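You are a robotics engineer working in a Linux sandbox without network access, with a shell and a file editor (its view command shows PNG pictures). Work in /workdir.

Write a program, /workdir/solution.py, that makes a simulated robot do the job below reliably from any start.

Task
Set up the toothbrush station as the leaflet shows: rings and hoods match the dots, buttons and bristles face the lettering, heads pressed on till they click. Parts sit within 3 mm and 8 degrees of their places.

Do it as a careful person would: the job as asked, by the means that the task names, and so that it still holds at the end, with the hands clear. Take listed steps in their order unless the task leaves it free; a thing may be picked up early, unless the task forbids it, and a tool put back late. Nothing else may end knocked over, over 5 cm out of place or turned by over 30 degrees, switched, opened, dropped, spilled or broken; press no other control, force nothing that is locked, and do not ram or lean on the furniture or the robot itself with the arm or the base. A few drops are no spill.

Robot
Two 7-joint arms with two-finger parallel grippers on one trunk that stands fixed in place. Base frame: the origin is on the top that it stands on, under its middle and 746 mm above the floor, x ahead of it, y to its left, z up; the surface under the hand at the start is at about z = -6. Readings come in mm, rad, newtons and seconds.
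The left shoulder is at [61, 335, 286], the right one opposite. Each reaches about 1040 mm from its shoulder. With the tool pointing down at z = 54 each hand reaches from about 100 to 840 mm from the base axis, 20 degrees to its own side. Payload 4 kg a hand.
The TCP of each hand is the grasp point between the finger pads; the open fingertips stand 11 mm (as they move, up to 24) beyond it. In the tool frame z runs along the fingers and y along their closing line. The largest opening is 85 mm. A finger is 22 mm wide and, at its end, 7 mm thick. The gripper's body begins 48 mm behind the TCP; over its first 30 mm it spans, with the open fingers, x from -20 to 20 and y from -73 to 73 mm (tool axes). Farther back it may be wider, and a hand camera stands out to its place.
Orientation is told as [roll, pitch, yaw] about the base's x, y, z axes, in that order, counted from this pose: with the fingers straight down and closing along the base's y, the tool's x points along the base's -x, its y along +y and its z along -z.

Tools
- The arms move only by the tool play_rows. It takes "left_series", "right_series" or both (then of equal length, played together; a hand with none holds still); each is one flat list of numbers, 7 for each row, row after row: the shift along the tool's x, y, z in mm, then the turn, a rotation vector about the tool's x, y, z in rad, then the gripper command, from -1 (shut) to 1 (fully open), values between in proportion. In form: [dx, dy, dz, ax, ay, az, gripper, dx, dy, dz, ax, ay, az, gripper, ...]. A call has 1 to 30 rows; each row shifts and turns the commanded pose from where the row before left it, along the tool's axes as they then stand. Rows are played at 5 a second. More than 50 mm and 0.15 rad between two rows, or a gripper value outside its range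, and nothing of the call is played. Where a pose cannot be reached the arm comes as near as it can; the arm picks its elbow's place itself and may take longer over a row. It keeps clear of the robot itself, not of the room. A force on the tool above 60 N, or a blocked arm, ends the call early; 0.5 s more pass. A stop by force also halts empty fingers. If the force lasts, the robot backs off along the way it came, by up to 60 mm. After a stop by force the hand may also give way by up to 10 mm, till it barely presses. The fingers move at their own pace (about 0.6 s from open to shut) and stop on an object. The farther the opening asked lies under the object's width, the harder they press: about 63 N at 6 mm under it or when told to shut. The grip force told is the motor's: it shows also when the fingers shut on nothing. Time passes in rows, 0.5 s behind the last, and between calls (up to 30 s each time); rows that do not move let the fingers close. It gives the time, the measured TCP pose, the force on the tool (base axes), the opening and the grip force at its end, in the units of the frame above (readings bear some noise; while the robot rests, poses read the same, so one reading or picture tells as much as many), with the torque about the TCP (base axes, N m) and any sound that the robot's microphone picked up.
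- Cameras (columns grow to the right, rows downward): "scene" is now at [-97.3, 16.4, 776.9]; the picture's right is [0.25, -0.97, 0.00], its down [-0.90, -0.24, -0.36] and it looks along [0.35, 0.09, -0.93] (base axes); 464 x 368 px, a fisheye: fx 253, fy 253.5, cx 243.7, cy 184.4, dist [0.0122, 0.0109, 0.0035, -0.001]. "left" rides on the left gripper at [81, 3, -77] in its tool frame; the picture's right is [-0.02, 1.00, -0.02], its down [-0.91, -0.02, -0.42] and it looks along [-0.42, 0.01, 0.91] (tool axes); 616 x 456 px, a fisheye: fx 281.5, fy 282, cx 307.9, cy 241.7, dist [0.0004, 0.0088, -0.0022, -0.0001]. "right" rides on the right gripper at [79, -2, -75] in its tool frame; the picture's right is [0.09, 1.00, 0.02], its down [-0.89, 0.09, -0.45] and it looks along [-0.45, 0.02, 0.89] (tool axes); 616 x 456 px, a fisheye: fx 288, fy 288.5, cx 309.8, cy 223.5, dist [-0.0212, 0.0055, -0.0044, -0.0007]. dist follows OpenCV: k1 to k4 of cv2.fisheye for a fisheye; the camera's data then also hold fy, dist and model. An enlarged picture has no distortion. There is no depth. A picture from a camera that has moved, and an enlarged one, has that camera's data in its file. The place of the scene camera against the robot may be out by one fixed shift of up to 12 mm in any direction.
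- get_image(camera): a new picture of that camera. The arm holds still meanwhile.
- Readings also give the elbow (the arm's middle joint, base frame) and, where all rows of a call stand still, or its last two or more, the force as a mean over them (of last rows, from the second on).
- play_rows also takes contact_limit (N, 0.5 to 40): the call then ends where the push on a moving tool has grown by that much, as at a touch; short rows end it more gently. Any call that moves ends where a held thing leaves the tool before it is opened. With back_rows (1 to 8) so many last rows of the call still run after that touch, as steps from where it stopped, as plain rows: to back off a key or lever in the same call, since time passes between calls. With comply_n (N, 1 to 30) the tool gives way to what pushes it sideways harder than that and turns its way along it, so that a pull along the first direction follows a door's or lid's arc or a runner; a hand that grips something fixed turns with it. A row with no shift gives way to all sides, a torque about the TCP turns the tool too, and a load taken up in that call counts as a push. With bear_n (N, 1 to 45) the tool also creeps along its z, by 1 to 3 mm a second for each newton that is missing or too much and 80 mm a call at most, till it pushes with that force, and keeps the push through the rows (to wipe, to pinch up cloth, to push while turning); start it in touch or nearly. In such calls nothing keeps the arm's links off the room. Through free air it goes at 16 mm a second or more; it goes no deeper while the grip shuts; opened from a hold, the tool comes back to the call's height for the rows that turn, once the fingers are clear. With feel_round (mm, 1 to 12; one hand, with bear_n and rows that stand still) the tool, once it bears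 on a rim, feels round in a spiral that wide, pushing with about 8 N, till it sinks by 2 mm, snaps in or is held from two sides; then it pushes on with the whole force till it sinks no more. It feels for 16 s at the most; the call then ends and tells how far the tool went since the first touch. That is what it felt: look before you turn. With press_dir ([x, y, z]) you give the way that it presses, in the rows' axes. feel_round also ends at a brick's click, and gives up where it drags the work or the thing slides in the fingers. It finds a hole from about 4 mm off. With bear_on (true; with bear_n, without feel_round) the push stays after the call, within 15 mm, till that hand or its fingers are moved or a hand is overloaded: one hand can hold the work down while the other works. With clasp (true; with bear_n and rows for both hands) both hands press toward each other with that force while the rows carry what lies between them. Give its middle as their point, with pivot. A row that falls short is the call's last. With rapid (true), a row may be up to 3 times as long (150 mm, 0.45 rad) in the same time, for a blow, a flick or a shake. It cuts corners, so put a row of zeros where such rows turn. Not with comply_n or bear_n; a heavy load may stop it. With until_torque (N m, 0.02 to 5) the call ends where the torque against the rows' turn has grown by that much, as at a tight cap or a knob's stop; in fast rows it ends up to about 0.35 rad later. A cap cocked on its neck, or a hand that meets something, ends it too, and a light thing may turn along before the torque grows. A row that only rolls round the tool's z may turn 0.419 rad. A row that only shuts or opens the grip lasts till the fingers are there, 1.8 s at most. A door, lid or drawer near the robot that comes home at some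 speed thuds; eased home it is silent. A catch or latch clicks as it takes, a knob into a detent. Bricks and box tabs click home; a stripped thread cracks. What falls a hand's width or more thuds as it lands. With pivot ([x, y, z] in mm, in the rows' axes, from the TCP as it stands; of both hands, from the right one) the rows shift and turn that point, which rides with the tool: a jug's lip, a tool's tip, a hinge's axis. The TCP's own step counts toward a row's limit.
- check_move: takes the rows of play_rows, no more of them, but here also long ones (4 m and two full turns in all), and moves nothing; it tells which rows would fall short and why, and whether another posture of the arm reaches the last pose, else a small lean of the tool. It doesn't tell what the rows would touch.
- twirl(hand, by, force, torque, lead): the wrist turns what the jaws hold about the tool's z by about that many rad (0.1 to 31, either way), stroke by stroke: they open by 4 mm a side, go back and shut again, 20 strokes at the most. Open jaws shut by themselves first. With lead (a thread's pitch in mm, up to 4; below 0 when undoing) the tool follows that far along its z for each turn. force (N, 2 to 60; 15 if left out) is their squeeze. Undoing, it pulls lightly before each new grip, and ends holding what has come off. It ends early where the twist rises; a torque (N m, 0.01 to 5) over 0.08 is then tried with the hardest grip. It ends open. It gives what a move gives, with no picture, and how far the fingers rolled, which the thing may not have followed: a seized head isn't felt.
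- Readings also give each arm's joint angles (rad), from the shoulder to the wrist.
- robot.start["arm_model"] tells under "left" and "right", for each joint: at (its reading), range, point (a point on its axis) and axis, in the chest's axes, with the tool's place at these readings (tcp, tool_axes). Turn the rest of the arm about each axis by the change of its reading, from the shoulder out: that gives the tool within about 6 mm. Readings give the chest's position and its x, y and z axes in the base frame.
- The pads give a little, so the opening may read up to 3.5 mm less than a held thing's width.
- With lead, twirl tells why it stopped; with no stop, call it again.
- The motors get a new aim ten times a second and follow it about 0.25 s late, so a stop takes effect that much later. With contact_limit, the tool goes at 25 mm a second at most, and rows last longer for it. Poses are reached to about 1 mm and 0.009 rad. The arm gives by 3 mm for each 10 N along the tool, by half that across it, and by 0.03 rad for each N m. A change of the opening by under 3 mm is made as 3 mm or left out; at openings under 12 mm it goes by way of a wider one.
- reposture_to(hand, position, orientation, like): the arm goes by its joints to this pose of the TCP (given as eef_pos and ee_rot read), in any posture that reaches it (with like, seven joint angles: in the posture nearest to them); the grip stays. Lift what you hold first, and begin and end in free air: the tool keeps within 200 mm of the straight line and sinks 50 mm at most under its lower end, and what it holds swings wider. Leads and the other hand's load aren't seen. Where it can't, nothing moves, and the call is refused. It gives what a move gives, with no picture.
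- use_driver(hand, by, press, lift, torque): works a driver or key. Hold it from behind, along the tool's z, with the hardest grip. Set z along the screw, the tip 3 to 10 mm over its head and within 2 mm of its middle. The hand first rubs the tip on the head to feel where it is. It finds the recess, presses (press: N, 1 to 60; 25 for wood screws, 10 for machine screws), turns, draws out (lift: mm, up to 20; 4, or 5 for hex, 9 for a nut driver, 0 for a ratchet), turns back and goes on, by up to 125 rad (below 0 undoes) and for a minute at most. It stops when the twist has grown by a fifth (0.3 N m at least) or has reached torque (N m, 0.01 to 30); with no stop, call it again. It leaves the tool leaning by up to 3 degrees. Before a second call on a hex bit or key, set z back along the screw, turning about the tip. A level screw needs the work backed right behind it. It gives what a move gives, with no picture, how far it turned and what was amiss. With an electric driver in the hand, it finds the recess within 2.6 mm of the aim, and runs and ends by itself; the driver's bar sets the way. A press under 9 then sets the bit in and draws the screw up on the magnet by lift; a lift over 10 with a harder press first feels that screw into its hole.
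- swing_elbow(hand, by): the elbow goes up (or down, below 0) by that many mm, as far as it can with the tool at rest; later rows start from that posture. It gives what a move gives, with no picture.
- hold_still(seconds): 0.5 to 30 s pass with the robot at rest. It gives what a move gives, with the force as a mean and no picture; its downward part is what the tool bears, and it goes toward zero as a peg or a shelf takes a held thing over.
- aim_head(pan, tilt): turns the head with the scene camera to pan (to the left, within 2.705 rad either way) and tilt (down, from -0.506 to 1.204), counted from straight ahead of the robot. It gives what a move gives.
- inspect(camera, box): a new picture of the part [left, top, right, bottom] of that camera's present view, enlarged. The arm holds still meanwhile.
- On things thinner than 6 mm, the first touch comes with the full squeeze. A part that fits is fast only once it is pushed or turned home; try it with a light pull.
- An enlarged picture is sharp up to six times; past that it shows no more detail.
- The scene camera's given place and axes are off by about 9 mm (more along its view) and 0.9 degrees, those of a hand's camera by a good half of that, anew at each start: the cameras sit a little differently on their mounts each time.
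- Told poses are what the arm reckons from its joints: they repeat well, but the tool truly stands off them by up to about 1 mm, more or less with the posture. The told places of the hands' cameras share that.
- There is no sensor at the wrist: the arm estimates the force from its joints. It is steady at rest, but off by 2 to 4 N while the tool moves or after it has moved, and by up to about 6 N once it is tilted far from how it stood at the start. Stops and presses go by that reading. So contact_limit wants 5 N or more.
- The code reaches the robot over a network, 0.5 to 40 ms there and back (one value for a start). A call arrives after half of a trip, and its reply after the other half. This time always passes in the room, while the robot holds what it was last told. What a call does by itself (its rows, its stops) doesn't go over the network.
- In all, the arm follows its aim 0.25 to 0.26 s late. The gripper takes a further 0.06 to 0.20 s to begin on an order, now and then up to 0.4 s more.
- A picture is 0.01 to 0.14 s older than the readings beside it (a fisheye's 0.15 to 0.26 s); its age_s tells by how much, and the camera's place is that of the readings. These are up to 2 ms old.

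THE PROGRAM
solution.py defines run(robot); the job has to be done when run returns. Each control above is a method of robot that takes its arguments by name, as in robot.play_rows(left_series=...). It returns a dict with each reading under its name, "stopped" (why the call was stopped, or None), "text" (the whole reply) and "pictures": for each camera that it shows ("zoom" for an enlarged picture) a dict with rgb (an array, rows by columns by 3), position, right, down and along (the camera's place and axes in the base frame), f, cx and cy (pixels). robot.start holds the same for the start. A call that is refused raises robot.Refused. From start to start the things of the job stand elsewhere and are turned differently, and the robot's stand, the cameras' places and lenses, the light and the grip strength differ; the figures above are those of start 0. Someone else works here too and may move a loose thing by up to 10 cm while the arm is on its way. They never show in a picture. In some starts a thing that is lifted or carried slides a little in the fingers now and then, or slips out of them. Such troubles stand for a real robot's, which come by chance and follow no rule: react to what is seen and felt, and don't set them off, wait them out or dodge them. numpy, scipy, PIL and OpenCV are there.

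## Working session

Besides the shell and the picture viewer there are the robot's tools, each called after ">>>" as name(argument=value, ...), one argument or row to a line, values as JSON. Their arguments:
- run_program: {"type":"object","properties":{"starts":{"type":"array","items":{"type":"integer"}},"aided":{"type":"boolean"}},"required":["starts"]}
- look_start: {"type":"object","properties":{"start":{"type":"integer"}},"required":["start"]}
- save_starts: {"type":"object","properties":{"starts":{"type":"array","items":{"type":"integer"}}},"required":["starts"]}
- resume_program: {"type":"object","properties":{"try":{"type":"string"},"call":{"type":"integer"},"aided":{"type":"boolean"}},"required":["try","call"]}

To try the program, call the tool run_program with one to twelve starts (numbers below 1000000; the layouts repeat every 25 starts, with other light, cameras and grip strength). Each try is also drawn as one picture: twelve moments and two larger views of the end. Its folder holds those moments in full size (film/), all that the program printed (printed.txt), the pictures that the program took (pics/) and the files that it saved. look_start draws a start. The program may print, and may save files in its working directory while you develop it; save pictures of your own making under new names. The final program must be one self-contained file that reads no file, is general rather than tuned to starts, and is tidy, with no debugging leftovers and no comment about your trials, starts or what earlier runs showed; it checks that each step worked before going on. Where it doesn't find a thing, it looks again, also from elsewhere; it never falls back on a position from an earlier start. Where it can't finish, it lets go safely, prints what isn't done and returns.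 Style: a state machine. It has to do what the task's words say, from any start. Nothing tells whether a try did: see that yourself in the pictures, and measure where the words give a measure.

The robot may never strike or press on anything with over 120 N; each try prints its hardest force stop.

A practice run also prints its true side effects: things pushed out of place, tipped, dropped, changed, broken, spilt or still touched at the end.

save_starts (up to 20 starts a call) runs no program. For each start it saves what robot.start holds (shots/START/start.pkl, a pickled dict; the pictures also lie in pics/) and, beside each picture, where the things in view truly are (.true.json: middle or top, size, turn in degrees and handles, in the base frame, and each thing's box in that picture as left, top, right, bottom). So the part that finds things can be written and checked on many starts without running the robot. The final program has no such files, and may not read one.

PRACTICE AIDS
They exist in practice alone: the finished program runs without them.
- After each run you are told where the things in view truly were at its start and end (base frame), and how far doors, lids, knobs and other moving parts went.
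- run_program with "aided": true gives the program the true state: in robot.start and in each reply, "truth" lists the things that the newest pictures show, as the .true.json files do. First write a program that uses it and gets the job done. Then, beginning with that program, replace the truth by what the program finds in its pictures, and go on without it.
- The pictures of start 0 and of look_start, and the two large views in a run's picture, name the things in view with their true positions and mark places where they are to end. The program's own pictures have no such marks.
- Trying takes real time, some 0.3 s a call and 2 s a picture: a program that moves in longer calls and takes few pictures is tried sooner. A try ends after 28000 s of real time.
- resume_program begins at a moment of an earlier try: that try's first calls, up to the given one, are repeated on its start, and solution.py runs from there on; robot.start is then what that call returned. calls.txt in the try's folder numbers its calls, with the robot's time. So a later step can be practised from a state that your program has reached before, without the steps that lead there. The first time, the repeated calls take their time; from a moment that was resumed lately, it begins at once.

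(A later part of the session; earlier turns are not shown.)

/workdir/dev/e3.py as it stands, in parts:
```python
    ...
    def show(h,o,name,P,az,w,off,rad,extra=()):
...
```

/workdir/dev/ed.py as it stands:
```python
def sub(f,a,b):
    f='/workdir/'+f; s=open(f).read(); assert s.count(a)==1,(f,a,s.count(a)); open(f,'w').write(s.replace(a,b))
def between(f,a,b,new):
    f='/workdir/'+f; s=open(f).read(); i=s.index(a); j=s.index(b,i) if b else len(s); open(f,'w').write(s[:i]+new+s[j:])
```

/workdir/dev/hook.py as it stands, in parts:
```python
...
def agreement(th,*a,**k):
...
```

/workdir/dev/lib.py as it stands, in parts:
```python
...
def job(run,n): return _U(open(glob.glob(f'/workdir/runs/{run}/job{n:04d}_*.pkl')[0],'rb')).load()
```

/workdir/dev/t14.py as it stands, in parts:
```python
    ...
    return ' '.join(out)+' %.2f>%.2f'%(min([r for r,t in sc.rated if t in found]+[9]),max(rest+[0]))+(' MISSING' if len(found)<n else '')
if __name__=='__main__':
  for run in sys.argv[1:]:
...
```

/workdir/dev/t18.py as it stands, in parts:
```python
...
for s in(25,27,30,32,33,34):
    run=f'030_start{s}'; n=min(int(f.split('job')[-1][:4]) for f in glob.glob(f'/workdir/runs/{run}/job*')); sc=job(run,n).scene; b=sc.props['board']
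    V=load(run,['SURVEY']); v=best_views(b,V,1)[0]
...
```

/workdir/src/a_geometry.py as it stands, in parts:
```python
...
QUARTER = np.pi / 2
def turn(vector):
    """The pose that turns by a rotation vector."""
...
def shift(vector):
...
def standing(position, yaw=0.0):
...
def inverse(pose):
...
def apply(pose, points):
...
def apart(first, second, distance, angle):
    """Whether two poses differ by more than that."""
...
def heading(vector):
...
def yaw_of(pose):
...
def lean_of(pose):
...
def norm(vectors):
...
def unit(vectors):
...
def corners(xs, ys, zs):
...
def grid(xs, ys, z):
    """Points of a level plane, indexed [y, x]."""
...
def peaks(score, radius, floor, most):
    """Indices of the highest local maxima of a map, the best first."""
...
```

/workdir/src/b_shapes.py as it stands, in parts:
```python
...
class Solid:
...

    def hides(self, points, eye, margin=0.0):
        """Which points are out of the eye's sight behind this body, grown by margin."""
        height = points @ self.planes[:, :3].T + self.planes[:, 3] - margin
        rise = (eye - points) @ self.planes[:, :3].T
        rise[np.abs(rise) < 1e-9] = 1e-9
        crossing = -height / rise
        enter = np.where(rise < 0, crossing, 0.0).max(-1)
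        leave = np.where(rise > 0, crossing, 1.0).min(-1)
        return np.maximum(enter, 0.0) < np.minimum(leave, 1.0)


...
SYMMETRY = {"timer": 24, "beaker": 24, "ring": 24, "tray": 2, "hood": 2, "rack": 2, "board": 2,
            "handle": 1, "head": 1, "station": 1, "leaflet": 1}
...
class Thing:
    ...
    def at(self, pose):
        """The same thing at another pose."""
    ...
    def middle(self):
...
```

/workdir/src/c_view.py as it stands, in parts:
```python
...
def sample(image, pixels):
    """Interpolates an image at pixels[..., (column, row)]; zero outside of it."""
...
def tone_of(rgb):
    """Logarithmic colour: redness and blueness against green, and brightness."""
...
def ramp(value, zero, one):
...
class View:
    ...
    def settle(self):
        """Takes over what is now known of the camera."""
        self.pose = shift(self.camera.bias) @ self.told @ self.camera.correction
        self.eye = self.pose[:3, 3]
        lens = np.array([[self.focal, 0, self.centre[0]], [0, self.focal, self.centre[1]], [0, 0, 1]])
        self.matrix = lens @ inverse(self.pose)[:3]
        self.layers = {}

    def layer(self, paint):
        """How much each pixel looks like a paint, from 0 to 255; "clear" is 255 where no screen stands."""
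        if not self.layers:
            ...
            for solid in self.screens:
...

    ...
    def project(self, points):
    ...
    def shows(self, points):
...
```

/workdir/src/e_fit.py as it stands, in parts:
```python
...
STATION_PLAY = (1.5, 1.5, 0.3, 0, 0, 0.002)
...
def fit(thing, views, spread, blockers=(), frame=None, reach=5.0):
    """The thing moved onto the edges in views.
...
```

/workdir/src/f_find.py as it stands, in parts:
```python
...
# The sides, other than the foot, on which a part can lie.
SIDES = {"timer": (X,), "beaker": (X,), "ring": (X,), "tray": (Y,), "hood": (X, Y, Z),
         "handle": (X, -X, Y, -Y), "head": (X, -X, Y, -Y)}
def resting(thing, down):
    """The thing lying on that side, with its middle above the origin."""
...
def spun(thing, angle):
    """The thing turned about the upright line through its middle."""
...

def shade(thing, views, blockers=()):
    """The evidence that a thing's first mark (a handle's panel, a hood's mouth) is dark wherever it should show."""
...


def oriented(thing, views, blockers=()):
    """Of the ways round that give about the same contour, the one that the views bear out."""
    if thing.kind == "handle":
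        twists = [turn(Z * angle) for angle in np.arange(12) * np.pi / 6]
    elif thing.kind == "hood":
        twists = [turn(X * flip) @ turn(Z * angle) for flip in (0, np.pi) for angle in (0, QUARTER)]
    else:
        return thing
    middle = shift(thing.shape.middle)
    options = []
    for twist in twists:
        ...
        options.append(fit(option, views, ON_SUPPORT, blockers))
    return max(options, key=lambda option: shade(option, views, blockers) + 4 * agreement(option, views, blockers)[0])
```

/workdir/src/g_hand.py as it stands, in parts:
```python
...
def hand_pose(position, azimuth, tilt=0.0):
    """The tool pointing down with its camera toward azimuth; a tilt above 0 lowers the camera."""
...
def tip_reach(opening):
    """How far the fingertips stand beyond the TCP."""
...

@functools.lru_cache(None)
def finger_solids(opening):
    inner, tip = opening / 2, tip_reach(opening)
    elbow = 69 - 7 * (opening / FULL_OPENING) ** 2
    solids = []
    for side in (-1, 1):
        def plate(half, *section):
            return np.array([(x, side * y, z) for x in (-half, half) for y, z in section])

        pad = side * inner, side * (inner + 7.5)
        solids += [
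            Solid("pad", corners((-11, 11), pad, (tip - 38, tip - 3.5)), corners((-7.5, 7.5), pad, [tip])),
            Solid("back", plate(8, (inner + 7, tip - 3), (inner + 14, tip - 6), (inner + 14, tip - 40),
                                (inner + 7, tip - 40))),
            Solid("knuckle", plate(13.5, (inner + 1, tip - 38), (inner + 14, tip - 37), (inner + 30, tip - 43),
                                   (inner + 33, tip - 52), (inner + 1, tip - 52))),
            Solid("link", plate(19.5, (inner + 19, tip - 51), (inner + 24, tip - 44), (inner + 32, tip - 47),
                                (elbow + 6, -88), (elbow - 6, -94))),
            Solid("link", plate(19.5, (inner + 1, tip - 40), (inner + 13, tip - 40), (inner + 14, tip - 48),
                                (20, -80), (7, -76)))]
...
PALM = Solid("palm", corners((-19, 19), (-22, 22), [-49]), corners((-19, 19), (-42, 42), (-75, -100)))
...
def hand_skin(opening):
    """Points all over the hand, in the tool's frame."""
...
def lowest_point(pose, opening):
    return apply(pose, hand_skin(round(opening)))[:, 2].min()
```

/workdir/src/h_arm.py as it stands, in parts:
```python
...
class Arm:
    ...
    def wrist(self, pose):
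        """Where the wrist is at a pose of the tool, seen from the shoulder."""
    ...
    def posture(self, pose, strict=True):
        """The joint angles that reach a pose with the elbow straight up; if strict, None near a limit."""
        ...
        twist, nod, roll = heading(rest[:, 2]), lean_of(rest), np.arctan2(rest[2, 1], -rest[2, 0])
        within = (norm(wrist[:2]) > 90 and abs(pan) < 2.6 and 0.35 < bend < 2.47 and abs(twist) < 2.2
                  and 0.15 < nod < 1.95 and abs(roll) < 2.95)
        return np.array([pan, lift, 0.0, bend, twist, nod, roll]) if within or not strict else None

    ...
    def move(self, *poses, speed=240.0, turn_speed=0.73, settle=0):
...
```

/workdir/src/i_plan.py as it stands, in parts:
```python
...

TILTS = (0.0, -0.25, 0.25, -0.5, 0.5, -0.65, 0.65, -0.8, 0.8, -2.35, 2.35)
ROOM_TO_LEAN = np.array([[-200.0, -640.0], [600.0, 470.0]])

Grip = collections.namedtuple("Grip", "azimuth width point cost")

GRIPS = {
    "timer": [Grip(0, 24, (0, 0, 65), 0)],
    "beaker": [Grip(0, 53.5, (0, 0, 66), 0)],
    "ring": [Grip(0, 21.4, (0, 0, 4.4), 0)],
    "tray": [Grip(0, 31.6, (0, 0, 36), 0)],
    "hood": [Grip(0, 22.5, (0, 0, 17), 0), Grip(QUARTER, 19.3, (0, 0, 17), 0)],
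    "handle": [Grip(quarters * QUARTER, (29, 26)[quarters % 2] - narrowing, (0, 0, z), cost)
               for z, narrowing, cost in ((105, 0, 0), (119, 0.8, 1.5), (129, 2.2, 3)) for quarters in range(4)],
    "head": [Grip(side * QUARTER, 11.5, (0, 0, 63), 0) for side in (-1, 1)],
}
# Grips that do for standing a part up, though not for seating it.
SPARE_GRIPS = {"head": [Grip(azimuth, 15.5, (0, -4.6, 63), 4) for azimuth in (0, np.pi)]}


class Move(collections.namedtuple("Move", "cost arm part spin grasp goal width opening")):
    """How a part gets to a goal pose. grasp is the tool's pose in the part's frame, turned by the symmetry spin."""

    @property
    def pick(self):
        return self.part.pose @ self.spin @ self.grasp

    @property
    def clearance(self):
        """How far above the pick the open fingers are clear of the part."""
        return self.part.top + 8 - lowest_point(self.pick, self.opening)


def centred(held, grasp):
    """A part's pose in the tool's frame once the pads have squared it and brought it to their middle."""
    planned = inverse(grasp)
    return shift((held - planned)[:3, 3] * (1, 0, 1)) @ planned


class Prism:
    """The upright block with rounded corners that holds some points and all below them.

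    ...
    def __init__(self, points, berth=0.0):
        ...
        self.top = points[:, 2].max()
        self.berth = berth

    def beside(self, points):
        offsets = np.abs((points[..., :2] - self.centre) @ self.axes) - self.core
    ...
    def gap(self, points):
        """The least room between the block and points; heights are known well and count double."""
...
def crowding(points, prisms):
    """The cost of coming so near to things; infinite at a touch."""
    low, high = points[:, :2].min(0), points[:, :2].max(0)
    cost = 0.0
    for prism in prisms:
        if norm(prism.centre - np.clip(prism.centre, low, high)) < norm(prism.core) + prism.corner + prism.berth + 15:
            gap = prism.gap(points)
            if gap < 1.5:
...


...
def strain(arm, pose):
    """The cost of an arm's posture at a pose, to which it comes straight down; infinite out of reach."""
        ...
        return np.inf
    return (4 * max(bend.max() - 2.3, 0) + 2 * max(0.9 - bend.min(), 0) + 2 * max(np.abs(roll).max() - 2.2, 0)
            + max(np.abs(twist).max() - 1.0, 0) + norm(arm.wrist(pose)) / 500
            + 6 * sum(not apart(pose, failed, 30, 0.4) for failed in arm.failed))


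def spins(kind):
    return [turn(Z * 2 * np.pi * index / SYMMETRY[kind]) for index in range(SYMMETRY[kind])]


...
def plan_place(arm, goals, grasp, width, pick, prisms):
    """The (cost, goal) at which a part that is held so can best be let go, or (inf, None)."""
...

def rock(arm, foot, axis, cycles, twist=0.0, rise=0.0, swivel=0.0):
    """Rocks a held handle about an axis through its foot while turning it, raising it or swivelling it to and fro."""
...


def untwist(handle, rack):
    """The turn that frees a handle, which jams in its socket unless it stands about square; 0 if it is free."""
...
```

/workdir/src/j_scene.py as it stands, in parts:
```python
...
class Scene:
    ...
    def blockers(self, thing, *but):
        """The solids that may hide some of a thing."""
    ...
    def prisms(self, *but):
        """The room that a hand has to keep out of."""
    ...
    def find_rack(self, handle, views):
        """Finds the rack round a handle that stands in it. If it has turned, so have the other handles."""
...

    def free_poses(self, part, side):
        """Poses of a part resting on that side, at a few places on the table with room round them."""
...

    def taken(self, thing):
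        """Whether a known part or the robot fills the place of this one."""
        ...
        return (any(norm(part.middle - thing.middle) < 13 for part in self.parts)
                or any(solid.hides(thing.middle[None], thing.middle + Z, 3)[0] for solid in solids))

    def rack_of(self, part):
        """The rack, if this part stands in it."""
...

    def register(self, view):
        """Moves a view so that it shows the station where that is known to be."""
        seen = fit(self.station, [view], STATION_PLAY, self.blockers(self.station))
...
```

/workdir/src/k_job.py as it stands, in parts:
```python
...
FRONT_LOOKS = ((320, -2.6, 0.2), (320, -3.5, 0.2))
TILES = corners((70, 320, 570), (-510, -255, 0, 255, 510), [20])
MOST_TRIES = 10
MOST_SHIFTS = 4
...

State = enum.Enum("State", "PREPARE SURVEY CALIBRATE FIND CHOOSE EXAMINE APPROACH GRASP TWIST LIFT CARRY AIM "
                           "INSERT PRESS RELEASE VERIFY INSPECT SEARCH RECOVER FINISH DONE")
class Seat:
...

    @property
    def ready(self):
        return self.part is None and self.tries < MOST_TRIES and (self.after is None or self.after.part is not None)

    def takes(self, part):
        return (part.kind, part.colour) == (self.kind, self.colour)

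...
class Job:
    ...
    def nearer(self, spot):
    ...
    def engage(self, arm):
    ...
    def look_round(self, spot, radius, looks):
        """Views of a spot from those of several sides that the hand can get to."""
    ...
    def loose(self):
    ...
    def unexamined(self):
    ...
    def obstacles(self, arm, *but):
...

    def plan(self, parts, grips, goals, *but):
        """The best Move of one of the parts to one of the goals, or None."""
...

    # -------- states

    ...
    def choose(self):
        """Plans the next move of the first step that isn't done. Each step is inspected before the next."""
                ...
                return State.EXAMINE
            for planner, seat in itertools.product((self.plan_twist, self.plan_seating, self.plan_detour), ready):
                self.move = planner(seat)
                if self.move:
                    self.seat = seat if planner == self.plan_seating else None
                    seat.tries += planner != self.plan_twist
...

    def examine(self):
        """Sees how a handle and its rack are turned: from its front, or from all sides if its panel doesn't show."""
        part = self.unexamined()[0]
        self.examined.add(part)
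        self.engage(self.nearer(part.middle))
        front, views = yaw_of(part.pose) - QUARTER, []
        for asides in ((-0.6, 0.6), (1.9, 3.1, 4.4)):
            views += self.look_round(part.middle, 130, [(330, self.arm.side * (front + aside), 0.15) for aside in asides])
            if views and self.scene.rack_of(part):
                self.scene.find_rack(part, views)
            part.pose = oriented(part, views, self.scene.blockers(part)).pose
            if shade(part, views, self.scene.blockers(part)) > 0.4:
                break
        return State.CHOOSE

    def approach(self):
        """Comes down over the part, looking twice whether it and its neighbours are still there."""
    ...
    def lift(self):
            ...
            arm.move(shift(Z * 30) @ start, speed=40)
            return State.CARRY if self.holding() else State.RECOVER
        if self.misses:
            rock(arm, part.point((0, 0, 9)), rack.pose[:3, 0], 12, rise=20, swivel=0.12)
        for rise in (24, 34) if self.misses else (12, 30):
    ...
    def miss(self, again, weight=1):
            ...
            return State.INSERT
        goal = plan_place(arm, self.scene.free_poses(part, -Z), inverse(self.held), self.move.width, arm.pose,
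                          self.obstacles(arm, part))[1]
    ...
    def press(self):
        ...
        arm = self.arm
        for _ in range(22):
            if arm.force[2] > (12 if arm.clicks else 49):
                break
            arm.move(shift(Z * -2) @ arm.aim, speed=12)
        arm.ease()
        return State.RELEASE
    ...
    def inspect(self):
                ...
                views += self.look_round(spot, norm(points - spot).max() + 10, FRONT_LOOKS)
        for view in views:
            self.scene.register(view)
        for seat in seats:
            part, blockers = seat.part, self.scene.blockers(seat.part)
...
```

View /workdir/pics/a.png

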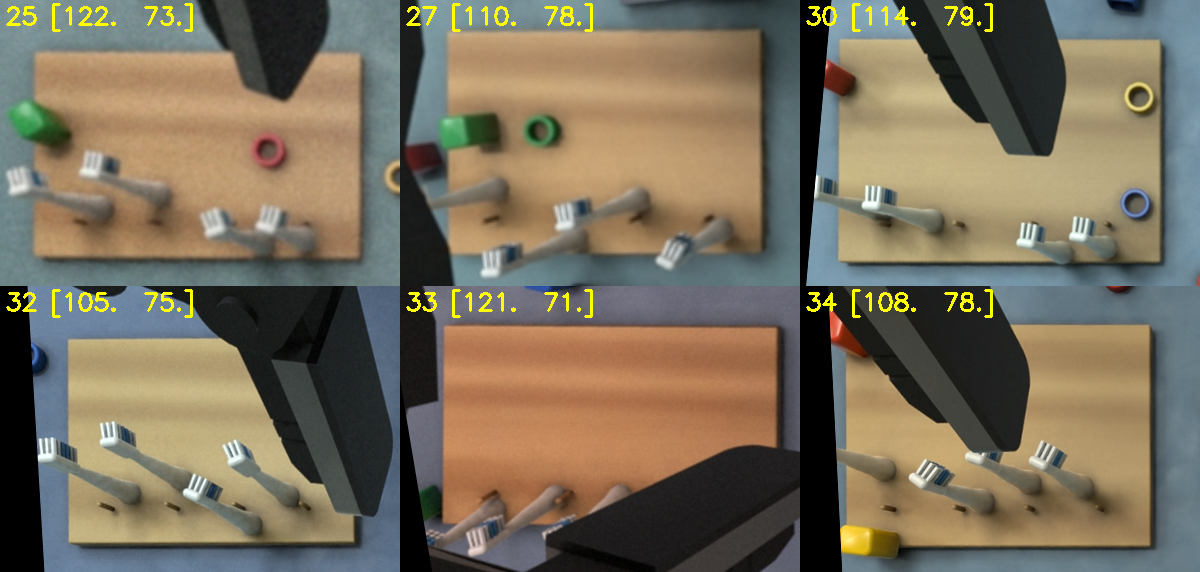

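```bash
cd /workdir && cp -r src /workdir/dev/src_030 && cd dev && python - <<'E'
from ed import *
P='src/i_plan.py'
between(P,'TILTS = (','def centred(','''TILTS = (0.0, -0.25, 0.25, -0.5, 0.5, -0.65, 0.65, -0.8, 0.8, -2.35, 2.35)
SPARE_TILTS = tuple(side * tilt for tilt in (1.05, 1.3, QUARTER, 1.85, 2.1, 2.6, 2.9) for side in (-1, 1)) + (np.pi,)
ROOM_TO_LEAN = np.array([[-200.0, -640.0], [600.0, 470.0]])

# The tool's azimuth in a part's frame (None: whichever is level), the width between the pads, the point between them.
Grip = collections.namedtuple("Grip", "azimuth width point cost")
GRIPS = {
    "timer": [Grip(0, 24, (0, 0, 65), 0)],
    "beaker": [Grip(0, 53.5, (0, 0, 66), 0)],
    "ring": [Grip(0, 21.4, (0, 0, 4.4), 0)],
    "tray": [Grip(0, 31.6, (x, 0, 36), abs(x) / 10) for x in (0, -30, 30)],
    "hood": [Grip(0, 22.5, (0, 0, 17), 0), Grip(QUARTER, 19.3, (0, 0, 17), 0)],
    "handle": [Grip(quarters * QUARTER, (29, 26)[quarters % 2] - narrowing, (0, 0, z), cost)
               for z, narrowing, cost in ((105, 0, 0), (119, 0.8, 1.5), (129, 2.2, 3)) for quarters in range(4)],
    "head": [Grip(side * QUARTER, 11.5, (0, 0, 63), 0) for side in (-1, 1)],
}
# Grips that do for setting a part down elsewhere, though not for seating it.
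SPARE_GRIPS = {
    "timer": [Grip(0, 24, (0, 0, 7), 1)],
    "beaker": [Grip(0, 48, (0, 0, 16), 1)],
    "handle": [Grip(quarters * QUARTER, (29, 26)[quarters % 2], (0, 0, z), 2) for z in (25, 65) for quarters in range(4)],
    "head": [Grip(0, 15.5, (0, -4.6, 63), 3), Grip(np.pi, 15.5, (0, -4.6, 63), 3), Grip(None, 11.8, (0, 0, 27), 6)],
}

# pose is the tool's in the part's frame.
Grasp = collections.namedtuple("Grasp", "cost pose width spare")
# spin turns the part's frame into the one that the grasp is counted from.
Hold = collections.namedtuple("Hold", "cost spin opening")
NO_HOLD = Hold(np.inf, None, None)


class Move(collections.namedtuple("Move", "cost arm part spin grasp goal width opening")):
    """How a part gets to a goal pose. grasp is the tool's pose in the part's frame, turned by spin."""

    @property
    def pick(self):
        return self.part.pose @ self.spin @ self.grasp

    @property
    def clearance(self):
        """How far above the pick the open fingers are clear of the part."""
        return self.part.top + 8 - lowest_point(self.pick, self.opening)


''')
between(P,'def spins(kind):','def rock(','''def grasps_of(part, spare):
    """The ways to hold a part that keep it clear of the palm; with spare also those that can't seat it."""
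    skin = np.vstack([solid.skin(8) for solid in part.shape.solids])
    level = heading(part.pose[2, :3])
    found = []
    for grip in GRIPS[part.kind] + SPARE_GRIPS.get(part.kind, []) * spare:
        width = grip.width * part.scale
        azimuths = (level, level + np.pi) if grip.azimuth is None else (grip.azimuth,)
        for azimuth, tilt in itertools.product(azimuths, TILTS + SPARE_TILTS * spare):
            pose = hand_pose(np.array(grip.point) * part.scale, azimuth, tilt) @ shift(Z * (11 - tip_reach(width)))
            if not PALM.holds(apply(inverse(pose), skin)).any():
                found.append(Grasp(grip.cost, pose, width, grip not in GRIPS[part.kind] or tilt not in TILTS))
    return found


def raised(grasp, part):
    """A grasp drawn up just so far that the fingers don't reach under the part."""
    lack = part.bottom + 2 - lowest_point(part.pose @ grasp.pose, grasp.width)
    return grasp._replace(pose=shift(part.pose[2, :3] * max(lack, 0)) @ grasp.pose)


def best_hold(arm, part, grasp, prisms, cants=(0,)):
    """How an arm can best close or open its hand on a part with a grasp. A canted hand tips the part as it shuts."""
    options = []
    for index, cant in itertools.product(range(SYMMETRY[part.kind]), cants):
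        pads = grasp.pose @ shift(Z * 11)
        spin = turn(Z * 2 * np.pi * index / SYMMETRY[part.kind]) @ pads @ turn(X * cant) @ inverse(pads)
        _, slope, downness = (part.pose @ spin @ grasp.pose)[2, :3]
        if abs(slope) > 0.36 or downness > -0.55:
            continue
        pose = part.pose @ spin @ grasp.pose
        lack = max(part.bottom + 2 - lowest_point(pose, grasp.width), 0)
        pose = shift(Z * lack) @ pose
        if lack < 14:
            options.append((strain(arm, pose) + 10 * abs(slope) + 10 * abs(cant), spin, pose))
    best = NO_HOLD
    for cost, spin, pose in sorted(options, key=lambda option: option[0]):
        if cost >= best.cost:
            break
        sight = np.linspace(part.middle, (pose @ arm.mount)[:3, 3] + Z * 20, 24)[3:]
        cost += min(crowding(sight, prisms), 30 / part.shape.radius)
        for room, extra in ((14, 0), (7, 0.7)):
            opening = round(grasp.width + room + 20 * abs(pose[2, 1]))
            total = cost + extra + crowding(apply(pose, hand_skin(opening)), prisms)
            best = Hold(total, spin, opening) if total < best.cost else best
    return best


def plan_move(part, goals, obstacles, stops=(), seating=True):
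    """The first Move of the cheapest sequence that brings a part to one of the goals, or None.

    On its way the part may be set down at stops. obstacles holds the prisms for each arm."""
    poses = [*goals, *stops]
    spare = bool(stops) or not seating
    grasps = grasps_of(part, spare)
    for cants in ((0,), (-0.2, 0.2, -0.35, 0.35))[:1 + spare]:
        ways = [(arm, grasp, best_hold(arm, part, grasp, obstacles[arm], cants)) for arm in obstacles for grasp in grasps]
        if any(pick.cost < np.inf for *_, pick in ways):
            break
    else:
        return None
    ways = [way for way in ways if stops or way[2].cost < np.inf]
    holds = [[NO_HOLD if seating and grasp.spare and index < len(goals) else best_hold(arm, part.at(pose), grasp, obstacles[arm])
              for arm, grasp, _ in ways] for index, pose in enumerate(poses)]
    costs = np.array([[hold.cost for hold in row] for row in holds])
    efforts = np.array([5 + grasp.cost for _, grasp, _ in ways])
    onward = np.where(np.arange(len(poses)) < len(goals), 0, np.inf)[:, None]
    for _ in range(3):
        onward = np.minimum(onward, (costs + efforts + (costs + onward).min(0)).min(1, keepdims=True))
    totals = efforts + [pick.cost for *_, pick in ways] + costs + onward
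    if totals.min() == np.inf:
        return None
    where, which = np.unravel_index(totals.argmin(), totals.shape)
    arm, grasp, pick = ways[which]
    goal = poses[where] @ holds[where][which].spin
    grasp = raised(raised(grasp, part.at(pose=part.pose @ pick.spin)), part.at(goal))
    return Move(totals.min(), arm, part, pick.spin, grasp.pose, goal, grasp.width, pick.opening)


''')
sub(P,'''    return (4 * max(bend.max() - 2.3, 0) + 2 * max(0.9 - bend.min(), 0) + 2 * max(np.abs(roll).max() - 2.2, 0)
            + max(np.abs(twist).max() - 1.0, 0) + norm(arm.wrist(pose)) / 500
''','''    lean = np.pi - lean_of(pose)
    return (4 * max(bend.max() - 2.3, 0) + 2 * max(0.9 - bend.min(), 0) + 2 * max(np.abs(roll).max() - 2.2, 0)
            + max(np.abs(twist).max() - 1.0, 0) + norm(arm.wrist(pose)) / 500 + 0.2 * abs(roll[0])
            + 1.5 * lean + 0.5 * (lean > 0.1)
''')
sub('src/b_shapes.py','''    def hides(self''','''    def holds(self, points, margin=0.0):
        return (points @ self.planes[:, :3].T + self.planes[:, 3] < margin).all(-1)

    def hides(self''')
sub('src/j_scene.py',"solid.hides(thing.middle[None], thing.middle + Z, 3)[0]","solid.holds(thing.middle, 3)")
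sub('src/h_arm.py','''        within = (norm(wrist[:2]) > 90 and abs(pan) < 2.6 and 0.35 < bend < 2.47 and abs(twist) < 2.2
                  and 0.15 < nod < 1.95 and abs(roll) < 2.95)''','''        at_mast = self.side * wrist[1] < -275 and abs(pan) > 1.42
        within = (norm(wrist[:2]) > 90 and not at_mast and abs(pan) < 2.6 and 0.35 < bend < 2.49 and abs(twist) < 2.2
                  and 0.15 < nod < 1.95 and abs(roll) < 2.95)''')
J='src/k_job.py'
between(J,'    def plan(self, parts, grips','    # -------- states','''    def plan(self, part, goals, *but, **options):
        return plan_move(part, goals, {arm: self.obstacles(arm, part, *but) for arm in self.arms}, **options)

    def candidates(self, seat):
        """The loose parts for a seat. One that is nearly there already is the only one."""
        parts = [part for part in self.loose() if seat.takes(part)]
        return [part for part in parts if not apart(part.pose, seat.goal(self.scene.station), 25, np.pi)] or parts

    def plan_twist(self, seat):
        """A Move that frees a handle in the rack. The others still weigh the rack down then."""
        for part in self.candidates(seat):
            rack = self.scene.rack_of(part)
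            if rack and untwist(part, rack) and self.shifts[part] < MOST_SHIFTS:
                yield self.plan(part, [spun(part, untwist(part, rack)).pose])

    def plan_seating(self, seat):
        """The best Move of a part straight into a seat."""
        moves = [self.plan(part, [seat.goal(self.scene.station)], seat.covered) for part in self.candidates(seat)]
        yield from sorted(filter(None, moves), key=lambda move: move.cost)

    def plan_detour(self, seat):
        """A Move of a part to a free spot, from where it can be brought on to a seat."""
        for part in self.candidates(seat):
            for sides in ((-Z,), (-Z, X, -X, Y, -Y, Z))[lean_of(part.pose) > 0.3:] * (self.shifts[part] < MOST_SHIFTS):
                stops = self.scene.free_poses(part, sides)
                yield self.plan(part, [seat.goal(self.scene.station)], seat.covered, stops=stops)

    def plan_clearing(self, seat):
        """A Move that takes a neighbour out of the way of a part for a seat."""
        for part in self.candidates(seat):
            for other in sorted(self.loose(), key=lambda other: norm(other.middle - part.middle))[1:]:
                if norm(other.middle - part.middle) < part.shape.radius + 70 and self.shifts[other] < MOST_SHIFTS:
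                    yield self.plan(other, self.scene.free_poses(other, [-other.pose[2, :3]]), seating=False)

''')
sub(J,'''            for planner, seat in itertools.product((self.plan_twist, self.plan_seating, self.plan_detour), ready):
                self.move = planner(seat)''','''            planners = self.plan_twist, self.plan_seating, self.plan_detour, self.plan_clearing
            for planner, seat in itertools.product(planners, ready):
                self.move = next(filter(None, planner(seat)), None)''')
sub(J,'''    def takes(self, part):''','''    @property
    def covered(self):
        """The part that lies between the fingers as this seat's part is put over it."""
        return self.below.part if self.kind == "hood" else None

    def takes(self, part):''')
between(J,'''        goal = plan_place(arm, self.scene''','''        return State.CARRY

    def press''','''        grasp, prisms, least = Grasp(0, inverse(self.held), self.move.width, False), self.obstacles(arm, part), np.inf
        for pose in self.scene.free_poses(part, [-Z]):
            hold = best_hold(arm, part.at(pose), grasp, prisms)
            if hold.cost < least:
                least, self.goal = hold.cost, pose @ hold.spin
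''')
sub(J,'''        for _ in range(22):
            if arm.force[2] > (12 if arm.clicks else 49):
                break
            arm.move(shift(Z * -2) @ arm.aim, speed=12)
''','''        with contextlib.suppress(Halted):
            for _ in range(22):
                if arm.force[2] > (12 if arm.clicks else 49):
                    break
                arm.move(shift(Z * -2) @ arm.aim, speed=12)
''')
between('src/j_scene.py','    def free_poses','    def taken','''    def free_poses(self, part, sides):
        """Poses of a part resting on these sides, at a few places on the table with room round them."""
        plane = grid(np.arange(150, 500, 20), np.arange(-460, 400, 20), self.table)
        room = np.min([prism.beside(plane) - min(prism.top, 300) / 6 for prism in self.prisms(part)], 0)
        rests = [resting(part, side).pose for side in sides]
        return [standing(plane[index], yaw) @ rest for index in peaks(room, 5, 25, 5) for rest in rests
                for yaw in np.arange(0, 6.2 / (SYMMETRY[part.kind] if abs(rest[2, 2]) > 0.9 else 1), np.pi / 6)]

''')
F='src/f_find.py'
between(F,'def shade(','def oriented(','''def aligned(view, thing, spread, blockers=()):
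    """A view moved so that it shows a thing just where that is known to be."""
    return view.moved(thing.pose @ inverse(fit(thing, [view], spread, blockers).pose))


def shade(thing, views, blockers=()):
    """The evidence that a thing's first mark (a handle's panel, a hood's mouth) is dark wherever it should show."""
    curve, facing = thing.shape.marks[0]
    probes = [curve + unit(curve - curve.mean(0)) * (1.6 * side) for side in (-1, 1)]
    least, evidence = 0.05, 0.0
    for view in views:
        sight = unit(apply(inverse(thing.pose), view.eye) - curve.mean(0))
        if thing.kind == "handle":
            stripes = ((2, -14.7), (10, -12), (-10, -12))[:2 + (sight @ facing > 0.5)]
            least, probes = 0.12, [corners([x * np.sign(sight[0])], [y], range(40, 84, 4)) * thing.scale for x, y in stripes]
        points = apply(thing.pose, probes)
        seen = view.shows(points[:2]).all(0)
        for solid in blockers if sight @ facing > 0.05 else ():
            seen &= ~solid.hides(points[:2], view.eye).any(0)
        inside, *outside = tone_of(sample(view.rgb, view.project(points)))[..., 2]
        darker = ramp(np.min(outside, 0) - inside, least, least + 0.3)
        evidence += ramp(sight @ facing, 0.05, 0.35) * ((darker - 0.35) * seen).mean()
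    return evidence


''')
sub(F,'''    middle = shift(thing.shape.middle)
    options = []''','''    middle = shift(thing.shape.middle)
    options = []''')
sub(F,'''        twists = [turn(Z * angle) for angle in np.arange(12) * np.pi / 6]
''','''        twists = [turn(Z * angle) for angle in np.arange(12) * np.pi / 6]
        views = [aligned(view, thing, (1.5, 1.5, 1, 0, 0, 0), blockers) for view in views]
''')
sub(F,'''    return max(options, key=lambda option: shade(option, views, blockers) + 4 * agreement(option, views, blockers)[0])''',
'''    return max(options, key=lambda option: shade(option, views, blockers) + 4 * agreement(option, views, blockers)[0]
               + 0.1 * (option is options[0]))''')
C='src/c_view.py'
between(C,'''        self.pose = shift(self.camera.bias) @ self.told''','''    def layer(''','''        self.put(shift(self.camera.bias) @ self.told @ self.camera.correction)
        self.layers = {}

    def put(self, pose):
        lens = np.array([[self.focal, 0, self.centre[0]], [0, self.focal, self.centre[1]], [0, 0, 1]])
        self.pose, self.eye, self.matrix = pose, pose[:3, 3], lens @ inverse(pose)[:3]

    def moved(self, change):
        twin = copy.copy(self)
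        twin.put(change @ self.pose)
        twin.screens = [solid.moved(change) for solid in self.screens]
        return twin

''')
between('src/j_scene.py','\n    def register(',None,'')
sub(J,'''        for view in views:
            self.scene.register(view)
''','''        views = [aligned(view, station, STATION_PLAY, self.scene.blockers(station)) for view in views]
''')
between(J,'''    def examine(self):''','''    def approach(self):''','''    def examine(self):
        """Looks at loose handles from all round to see how they and their rack are turned."""
        first = self.unexamined()[0]
        parts = [part for part in self.unexamined() if norm(part.middle - first.middle) < 200]
        self.examined.update(parts)
        spot = np.mean([part.middle for part in parts], 0)
        self.engage(self.nearer(spot))
        views = self.look_round(spot, max(norm(part.middle - spot) for part in parts) + 80, ALL_ROUND)
        for part in parts if views else ():
            part.pose = oriented(part, views, self.scene.blockers(part)).pose
        if views and self.scene.rack_of(first):
            self.scene.find_rack(first, views)
        return State.CHOOSE

''')
sub(J,'''TILES = corners''','''ALL_ROUND = tuple((330, azimuth, 0.15) for azimuth in np.arange(-3, 5) * np.pi / 4)
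TILES = corners''')
E
cat > t19.py <<'E'
from lib import *
def ps(P): return '(%.0f %.0f %.0f %.0f° lean %.0f)'%(*P[:3,3],np.degrees(yaw_of(P)),np.degrees(lean_of(P)))
def dry(j,most=30,show=True):
    out=[]
    for k in range(most):
        for s in j.seats: s.inspected=True
        j.examined=set(j.scene.parts); j.surveys=99
        t=time.time(); r=j.choose(); m=j.move
        if r.name!='APPROACH': break
        tw=j.scene.rack_of(m.part.at(m.goal)) is not None
        out.append('%s%s:%s%.0f/%.1f,%.1f[%.0fs]'%('' if j.seat else 'TW-' if tw else 'DET-',m.part.kind,m.arm.name[0],m.cost-5,np.pi-lean_of(m.pick),np.pi-lean_of(m.goal@m.grasp),time.time()-t)+('' if j.seat or tw else ps(m.goal)))
        m.part.pose=m.goal
        if j.seat: j.seat.part=m.part
    left=[str(s) for s in j.seats if not s.part]
    if show: print(' '.join(out).replace('[0s]',''),'LEFT',left)
    return out,left
def first(run): return job(run,min(int(f.split('job')[-1][:4]) for f in glob.glob(f'/workdir/runs/{run}/job*')))
if __name__=='__main__':
    for a in sys.argv[1:]:
        run,_,n=a.partition(':'); print(a); j=job(run,int(n)) if n else first(run); j.shifts.clear()
        for s in j.seats: s.tries=0
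        for a in j.arms: a.failed=[]
        dry(j)
E
python t19.py 030_start27 030_start34:425 030_start28:136 030_start30:691 030_start32:637
```

```text
030_start27
timer:r4/0.3,0.3[1s] tray:r3/0.0,0.0[1s] beaker:l2/0.0,0.0[1s] beaker:l2/0.0,0.0[1s] TW-handle:l3/0.0,0.0[2s] TW-handle:l2/0.0,0.0[1s] handle:l2/0.0,0.0[2s] handle:l3/0.0,0.0[2s] handle:l3/0.0,0.0[1s] handle:l3/0.0,0.0[1s] ring:r4/0.0,0.0[2s] ring:r14/0.3,0.3 ring:r4/0.0,0.0[1s] ring:r4/0.0,0.0[1s] head:r3/0.3,0.3 head:r4/0.3,0.3 head:r4/0.3,0.3 head:r4/0.3,0.3 hood:r2/0.0,0.0[1s] hood:r4/0.3,0.3 hood:r5/0.5,0.5 hood:r6/0.3,0.3 LEFT []
030_start34:425
DET-handle:l22/0.5,0.5[83s](149 181 6 -179° lean 90) handle:l12/0.8,0.8 ring:l9/0.0,0.0[1s] ring:l6/0.3,0.3[1s] ring:r4/0.0,0.0[2s] ring:r6/0.3,0.3[1s] head:r2/0.0,0.0 head:r2/0.0,0.0 head:r6/0.0,0.0 head:r2/0.0,0.0 hood:r2/0.0,0.0 hood:l2/0.0,0.0 hood:r2/0.0,0.0 hood:r4/0.3,0.3 LEFT []
030_start28:136
DET-tray:r11/0.4,0.0[6s](241 -25 9 81° lean 0) tray:r4/0.0,0.0 beaker:l2/0.0,0.0[1s] beaker:r4/0.3,0.3 TW-handle:l3/0.0,0.0[1s] TW-handle:l4/0.3,0.3 TW-handle:l5/0.0,0.0 handle:l3/0.0,0.0[2s] handle:l8/0.8,0.8[1s] handle:l8/0.0,0.0[1s] handle:l4/0.3,0.3 ring:r4/0.0,0.0[1s] ring:r4/0.0,0.0[1s] ring:r4/0.0,0.0[1s] ring:r4/0.0,0.0[2s] head:r2/0.0,0.0 head:r3/0.3,0.3 DET-head:r15/0.3,0.3[11s](150 102 -2 0° lean 0) head:r2/0.0,0.0 head:r4/0.3,0.3 hood:r2/0.0,0.0 hood:l4/0.3,0.3 hood:r6/0.3,0.3 hood:r6/0.5,0.5 LEFT []
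030_start30:691
DET-hood:r15/0.3,0.3[11s](490 -474 3 90° lean 90) hood:r6/0.8,0.8 DET-hood:r28/0.8,0.8[11s](490 -446 4 180° lean 90) DET-hood:r15/0.0,0.0[11s](504 -180 4 -90° lean 90) hood:l8/0.8,0.8 LEFT []
030_start32:637
DET-head:r33/0.3,0.3[31s](525 -374 -1 -140° lean 92) DET-head:l18/1.0,0.6[31s](391 382 -9 -30° lean 0) head:l2/0.0,0.0 hood:r5/0.5,0.5 hood:r2/0.0,0.0 hood:r5/0.5,0.5 DET-hood:r16/0.0,0.0[18s](497 -368 0 -120° lean 90) hood:r8/0.8,0.8 LEFT []
```

```bash
cd /workdir/dev && python - <<'E'
from ed import *
P='src/i_plan.py'
between(P,'def best_hold(','    best = NO_HOLD','''@functools.lru_cache(None)
def spins(kind):
    return np.array([turn(Z * 2 * np.pi * index / SYMMETRY[kind]) for index in range(SYMMETRY[kind])])


def best_hold(arm, part, grasp, prisms, cants=()):
    """How an arm can best shut or open its hand on a part with a grasp. A canted hand tips the part as it shuts."""
    turns = spins(part.kind)
    if cants:
        pads = grasp.pose @ shift(Z * 11)
        turns = np.vstack([turns @ pads @ turn(X * cant) @ inverse(pads) for cant in cants])
    poses = part.pose @ turns @ grasp.pose
    options = []
    for index in np.flatnonzero((np.abs(poses[:, 2, 1]) < 0.36) & (poses[:, 2, 2] < -0.55)):
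        lack = max(part.bottom + 2 - lowest_point(poses[index], grasp.width), 0)
        pose = shift(Z * lack) @ poses[index]
        if lack < 14:
            options.append((strain(arm, pose) + 15 * abs(pose[2, 1]), turns[index], pose))
''')
sub(P,"for cants in ((0,), (-0.2, 0.2, -0.35, 0.35))[:1 + spare]:","for cants in ((), (-0.2, 0.2, -0.35, 0.35))[:1 + spare]:")
between(P,"    onward = np.where(np.arange","def rock(",'''    onward = np.where(np.arange(len(poses)) < len(goals), 0, np.inf)[:, None]
    for _ in range(3):
        onward = np.minimum(onward, (costs + efforts + (costs + onward).min(0)).min(1, keepdims=True))
    spots = np.array(poses)[:, None, :3, 3]
    way = norm(spots - part.middle) + seating * norm(spots - spots[0])
    totals = efforts + [pick.cost for *_, pick in ways] + way / 200 + costs + onward
    if totals.min() == np.inf:
        return None
    where, which = np.unravel_index(totals.argmin(), totals.shape)
    arm, grasp, pick = ways[which]
    goal = poses[where] @ holds[where][which].spin
    grasp = raised(raised(grasp, part.at(part.pose @ pick.spin)), part.at(goal))
    return Move(totals.min(), arm, part, pick.spin, grasp.pose, goal, grasp.width, pick.opening)


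''')
sub(P,"+ 1.5 * lean + 0.5 * (lean > 0.1)","+ 1.5 * lean + 0.5 * (lean > 0.1) + 20 * max(lean - 0.85, 0)")
sub(P,"    ways = [way for way in ways if stops or way[2].cost < np.inf]\n","    ways = [(arm, grasp, pick) for arm, grasp, pick in ways if stops or pick.cost < np.inf]\n")
sub('src/g_hand.py',"return apply(pose, hand_skin(round(opening)))[:, 2].min()","return (hand_skin(round(opening)) @ pose[2, :3]).min() + pose[2, 3]")
sub('src/k_job.py',"self.seat = seat if planner == self.plan_seating else None","self.seat = None if apart(self.move.goal, seat.goal(self.scene.station), 1, 4) else seat")
E
python -m cProfile -s tottime t19.py 030_start34:425 | head -24 | cut -c1-150
```

```text
030_start34:425
DET-handle:l25/0.5,0.5[106s](149 181 6 -179° lean 90) handle:l13/0.8,0.8 ring:l10/0.0,0.0[2s] ring:l8/0.2,0.2[1s] ring:r5/0.0,0.0[2s] ring:r8/0.2,0.2[
         121501083 function calls (121484807 primitive calls) in 115.972 seconds

   Ordered by: internal time

   ncalls  tottime  percall  cumtime  percall filename:lineno(function)
  9035947   28.114    0.000   28.114    0.000 {method 'reduce' of 'numpy.ufunc' objects}
  7734054   18.376    0.000   34.041    0.000 _linalg.py:2623(norm)
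   400921    7.864    0.000   24.703    0.000 i_plan.py:69(beside)
   400864    7.232    0.000   32.602    0.000 i_plan.py:73(gap)
    64626    5.850    0.000   81.820    0.001 i_plan.py:80(crowding)
  7734050    4.405    0.000   39.077    0.000 a_geometry.py:82(norm)
  3773421    3.478    0.000    3.478    0.000 _methods.py:98(_clip)
   207791    3.427    0.000   16.391    0.000 h_arm.py:49(posture)
   668532    3.390    0.000    3.390    0.000 {Rodrigues}
   320796    3.018    0.000  112.366    0.000 i_plan.py:159(best_hold)
  3773421    2.681    0.000    9.419    0.000 fromnumeric.py:2241(clip)
  4094233    1.561    0.000    7.014    0.000 fromnumeric.py:51(_wrapfunc)
   139635    1.451    0.000    1.497    0.000 a_geometry.py:53(apply)
  1030711    1.311    0.000    1.805    0.000 _twodim_base_impl.py:176(eye)
  9026317    1.197    0.000    1.246    0.000 {built-in method builtins.isinstance}
  7734050    1.172    0.000    1.172    0.000 {method 'conj' of 'numpy.ndarray' objects}
      418    0.998    0.002    0.998    0.002 {method 'argsort' of 'numpy.ndarray' objects}
```

```bash
cd /workdir/dev && python - <<'E'
from ed import *
P='src/i_plan.py'
sub(P,'''        self.berth = berth
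''','''        self.berth = berth
        self.bounds = [*(flat.min(0) - berth - 18).tolist(), *(points.max(0) + berth + (18, 18, 7)).tolist()]
''')
between(P,"    low, high = points[:, :2].min(0), points[:, :2].max(0)\n    cost = 0.0","            gap = prism.gap",'''    (near, right, bottom), (far, left, _) = points.min(0).tolist(), points.max(0).tolist()
    cost = 0.0
    for prism in prisms:
        low_x, low_y, high_x, high_y, high_z = prism.bounds
        if low_x < far and low_y < left and near < high_x and right < high_y and bottom < high_z:
''')
sub('src/k_job.py','''            for sides in ((-Z,), (-Z, X, -X, Y, -Y, Z))[lean_of(part.pose) > 0.3:] * (self.shifts[part] < MOST_SHIFTS):
                stops = self.scene.free_poses(part, sides)
''','''            if self.shifts[part] < MOST_SHIFTS:
                stops = self.scene.free_poses(part, (-Z, *SIDES[part.kind]) if lean_of(part.pose) > 0.3 else (-Z,))
''')
sub('src/f_find.py','''"beaker": (X,), "ring": (X,), "tray": (Y,),''','''"beaker": (X, Z), "ring": (X,), "tray": (Y, Z),''')
E
cat > mc.py <<'E'
from t19 import *
rng=np.random.default_rng(int(sys.argv[1])); N=int(sys.argv[2]); mode=sys.argv[3]
RUNS=['030_start%d'%s for s in(25,27,28,30,32,33,34)]+['029_start31']
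res=collections.defaultdict(list)
for it in range(N):
    run=RUNS[rng.integers(8)]; j=first(run); k=rng.integers(20); sc=j.scene
    for s in j.seats[:k]:
        p=next(p for p in j.loose() if s.takes(p)); p.pose=s.goal(sc.station); s.part=p
    s=j.seats[k]; c=[p for p in j.loose() if s.takes(p)]; p=c[rng.integers(len(c))]; goal=s.goal(sc.station); P0=p.pose
    if mode=='move' and p.kind=='handle': continue
    skin=np.vstack([x.skin(4) for x in p.shape.solids]); pr=sc.prisms(p)
    for _ in range(200):
        if mode=='move':
            a=rng.uniform(0,6.3); pos=P0[:3,3]+rng.uniform(50,100)*np.array([np.cos(a),np.sin(a),0]); rest=shift(-P0[:3,3]*(1,1,0)-Z*p.at(P0).bottom)@P0; side='-'
        else:
            pos=P0[:3,3]+(goal-P0)[:3,3]*np.clip(rng.uniform(-.1,1.2),0,1)+rng.normal(size=3)*55; S=(-Z,*SIDES[p.kind]) if p.kind in('hood','tray','beaker') else (-Z,) if p.kind=='ring' else SIDES[p.kind]
            side=S[rng.integers(len(S))]; rest=turn(Z*rng.uniform(0,6.3))@resting(p,side).pose
        z=max([sc.table]+[t.top for t in sc.props.values() if Prism(t.points()).beside(pos)<0])
        p.pose=shift((*pos[:2],z))@rest; pts=apply(p.pose,skin)+Z*0.5
        if z<60 and all(q.gap(pts)+q.berth>0 for q in pr): break
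    else: continue
    P=p.pose; gap=min(q.gap(pts+Z*3)+q.berth for q in pr if q.top>z+3)
    j.candidates=lambda seat,p=p,s=s:[p] if seat is s else []
    t=time.time(); out,left=dry(j,6,False); ok=s.part is not None; res[p.kind].append(len(out) if ok else 0)
    if not ok or len(out)>3: print(it,run[-2:],k,p,side,ps(P),'z%.0f gap %.0f'%(z-sc.table,gap),'OK' if ok else 'FAIL',[o.split('(')[0] for o in out],'%.0fs'%(time.time()-t),flush=True)
print({k:dict(sorted(collections.Counter(v).items())) for k,v in res.items()})
E
export OMP_NUM_THREADS=1; (timeout 560 python mc.py 1 250 move > /tmp/m1.txt 2>&1 &); timeout 560 python mc.py 2 60 drop; cat /tmp/m1.txt
```

```text
3 32 1 tray [0. 0. 1.] (108 -27 24 78° lean 180) z0 gap 30 FAIL [] 0s
11 30 17 green hood [0. 0. 1.] (239 -208 21 -142° lean 180) z0 gap 11 OK ['DET-hood:l38/0.0,0.0[4s]', 'DET-hood:r30/0.8,0.8[4s]', 'DET-hood:r16/0.0,0.0[4s]', 'hood:l9/0.8,0.8[0s]'] 13s
16 30 10 yellow ring [-0. -0. -1.] (328 65 26 178° lean 0) z32 gap 1 FAIL [] 3s
22 30 17 green hood [0. 0. 1.] (294 -189 21 164° lean 180) z0 gap 12 OK ['DET-hood:l39/0.0,0.0[4s]', 'DET-hood:r30/0.8,0.8[4s]', 'DET-hood:r16/0.0,0.0[4s]', 'hood:l9/0.8,0.8[0s]'] 13s
23 30 14 head [1. 0. 0.] (332 -30 34 -162° lean 92) z32 gap 3 FAIL [] 1s
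32 32 10 yellow ring [-0. -0. -1.] (300 -91 24 160° lean 0) z33 gap 9 FAIL [] 2s
33 27 16 blue hood [1. 0. 0.] (294 -229 33 60° lean 90) z33 gap 16 FAIL [] 0s
41 32 19 red hood [1. 0. 0.] (278 82 33 -107° lean 90) z33 gap 2 FAIL [] 0s
136 32 10 yellow ring - (399 -125 -9 0° lean 0) z0 gap 7 FAIL [] 1s
137 31 8 blue ring - (61 -262 -1 0° lean 0) z0 gap 3 FAIL ['DET-ring:r7/0.6,0.6[1s]', 'DET-hood:l6/0.2,0.2[1s]'] 2s
197 27 8 blue ring - (419 -199 -9 0° lean 0) z0 gap 0 FAIL [] 1s
227 31 18 yellow hood - (114 -282 -1 62° lean 0) z0 gap 6 FAIL [] 0s
{'ring': {0: 3, 1: 47}, 'hood': {0: 1, 1: 56, 2: 3}, 'timer': {1: 13}, 'beaker': {1: 23}, 'head': {1: 49, 2: 2}, 'tray': {1: 11}}
```

```bash
cd /workdir/dev && python - <<'E'
from ed import *
C='src/c_view.py'
between(C,'    def box(self','def told_pose','''    def project(self, points):
        """The fisheye picture's pixels for points that are given in the camera's frame."""
        radial = np.maximum(norm(points[:, :2]), 1e-9)
        angle = np.minimum(np.arctan2(radial, points[:, 2]), 1.3)
        bent = angle * (1 + (angle[:, None] ** np.array([2, 4, 6, 8])) @ self.distortion)
        return points[:, :2] * (bent / radial)[:, None] * self.focal + self.centre

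    def box(self, points):
        """The square of the fisheye picture round such points."""
        pixels = self.project(points)
        half = np.clip(np.ptp(pixels, axis=0).max() / 2, 30, self.size[1] / 2 - 20)
        middle = np.clip((pixels.min(0) + pixels.max(0)) / 2, half, self.size - half)
        return [float(v) for v in (*(middle - half), *(middle + half))]


''')
E
cat > t20.py <<'E'
from t19 import *
j=first('030_start27')
for x,z,az,tilt in((260,350,1.57,.3),(260,370,1.1,.25),(200,370,1.57,.25),(260,370,1.57,.35),(260,350,1.2,.35)):
  print(x,z,az,tilt)
  for mid in(-155,20):
    for a in j.arms:
        P=hand_pose((x,np.clip(mid+a.side*400,-500,420),z),a.side*az,tilt)
        T=np.array([(300,mid+75,260),(300,mid-75,260),(300,mid,120),(300,-a.side*400,80),(500,-a.side*300,80),(150,mid,80)])
        print('  ',a.name,(a.wrist(P)+a.shoulder).round(),a.posture(P,False).round(1),a.camera.project(apply(inverse(P@a.mount),T)).round().astype(int).tolist())
E
python t20.py
```

```text
260 350 1.57 0.3
   left [260. 336. 646.] [ 0.  -0.3  0.   2.  -0.3  1.4 -1.5] [[336, 379], [332, 402], [326, 326], [322, 357], [400, 331], [252, 314]]
   right [ 260. -591.  646.] [-0.9  0.   0.   1.7  0.2  1.6  0.6] [[301, 407], [294, 377], [301, 318], [312, 394], [247, 382], [383, 297]]
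   left [260. 511. 646.] [ 0.7 -0.1  0.   1.9 -0.2  1.6 -0.8] [[336, 379], [332, 402], [326, 326], [321, 377], [386, 358], [252, 314]]
   right [ 260. -471.  646.] [-0.6 -0.2  0.   1.9  0.2  1.6  0.9] [[303, 415], [297, 390], [303, 333], [311, 382], [238, 368], [379, 313]]
260 370 1.1 0.25
   left [295. 313. 670.] [-0.1 -0.2  0.   1.9 -0.2  1.6 -1.2] [[433, 348], [442, 374], [415, 301], [428, 333], [492, 281], [344, 314]]
   right [ 295. -568.  670.] [-0.8  0.1  0.   1.6  0.1  1.7  0.3] [[187, 387], [197, 352], [212, 300], [187, 381], [128, 349], [293, 307]]
   left [295. 488. 670.] [ 0.6 -0.1  0.   1.8 -0.1  1.7 -0.5] [[433, 348], [442, 374], [415, 301], [435, 353], [491, 313], [344, 314]]
   right [ 295. -448.  670.] [-0.5 -0.1  0.   1.8  0.1  1.7  0.6] [[184, 396], [193, 368], [207, 316], [190, 369], [125, 331], [283, 321]]
200 370 1.57 0.25
   left [200. 322. 670.] [-0.1 -0.4  0.   2.  -0.2  1.6 -1.6] [[374, 373], [362, 401], [355, 326], [344, 360], [420, 332], [281, 317]]
   right [ 200. -577.  670.] [-1.1 -0.1  0.   1.8  0.1  1.7  0.5] [[267, 407], [249, 372], [268, 320], [294, 402], [229, 388], [350, 302]]
   left [200. 497. 670.] [ 0.9 -0.2  0.   1.9 -0.2  1.7 -0.7] [[374, 373], [362, 401], [355, 326], [340, 382], [405, 361], [281, 317]]
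   right [ 200. -457.  670.] [-0.7 -0.3  0.   1.9  0.2  1.7  0.8] [[272, 416], [257, 388], [272, 336], [291, 389], [219, 372], [349, 319]]
260 370 1.57 0.35
   left [260. 351. 661.] [ 0.1 -0.3  0.   1.9 -0.3  1.5 -1.4] [[334, 357], [330, 382], [324, 307], [321, 338], [397, 313], [252, 295]]
   right [ 260. -606.  661.] [-0.9  0.1  0.   1.6  0.2  1.7  0.6] [[302, 385], [294, 352], [301, 297], [312, 375], [249, 364], [381, 277]]
   left [260. 526. 661.] [ 0.8 -0.1  0.   1.8 -0.2  1.7 -0.8] [[334, 357], [330, 382], [324, 307], [320, 359], [384, 341], [252, 295]]
   right [ 260. -486.  661.] [-0.7 -0.1  0.   1.8  0.3  1.7  0.9] [[304, 393], [298, 366], [303, 312], [311, 363], [240, 349], [377, 293]]
260 350 1.2 0.35
   left [298. 344. 641.] [ 0.1 -0.2  0.   1.9 -0.3  1.5 -1.1] [[413, 349], [418, 371], [397, 296], [405, 325], [475, 282], [324, 302]]
   right [ 298. -599.  641.] [-0.8  0.1  0.   1.6  0.1  1.7  0.4] [[211, 383], [216, 353], [228, 294], [214, 369], [153, 344], [311, 293]]
   left [298. 519. 641.] [ 0.7 -0.   0.   1.8 -0.2  1.7 -0.5] [[413, 349], [418, 371], [397, 296], [410, 345], [469, 312], [324, 302]]
   right [ 298. -479.  641.] [-0.6 -0.1  0.   1.8  0.2  1.6  0.6] [[210, 391], [214, 367], [225, 309], [216, 357], [148, 327], [303, 307]]
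```

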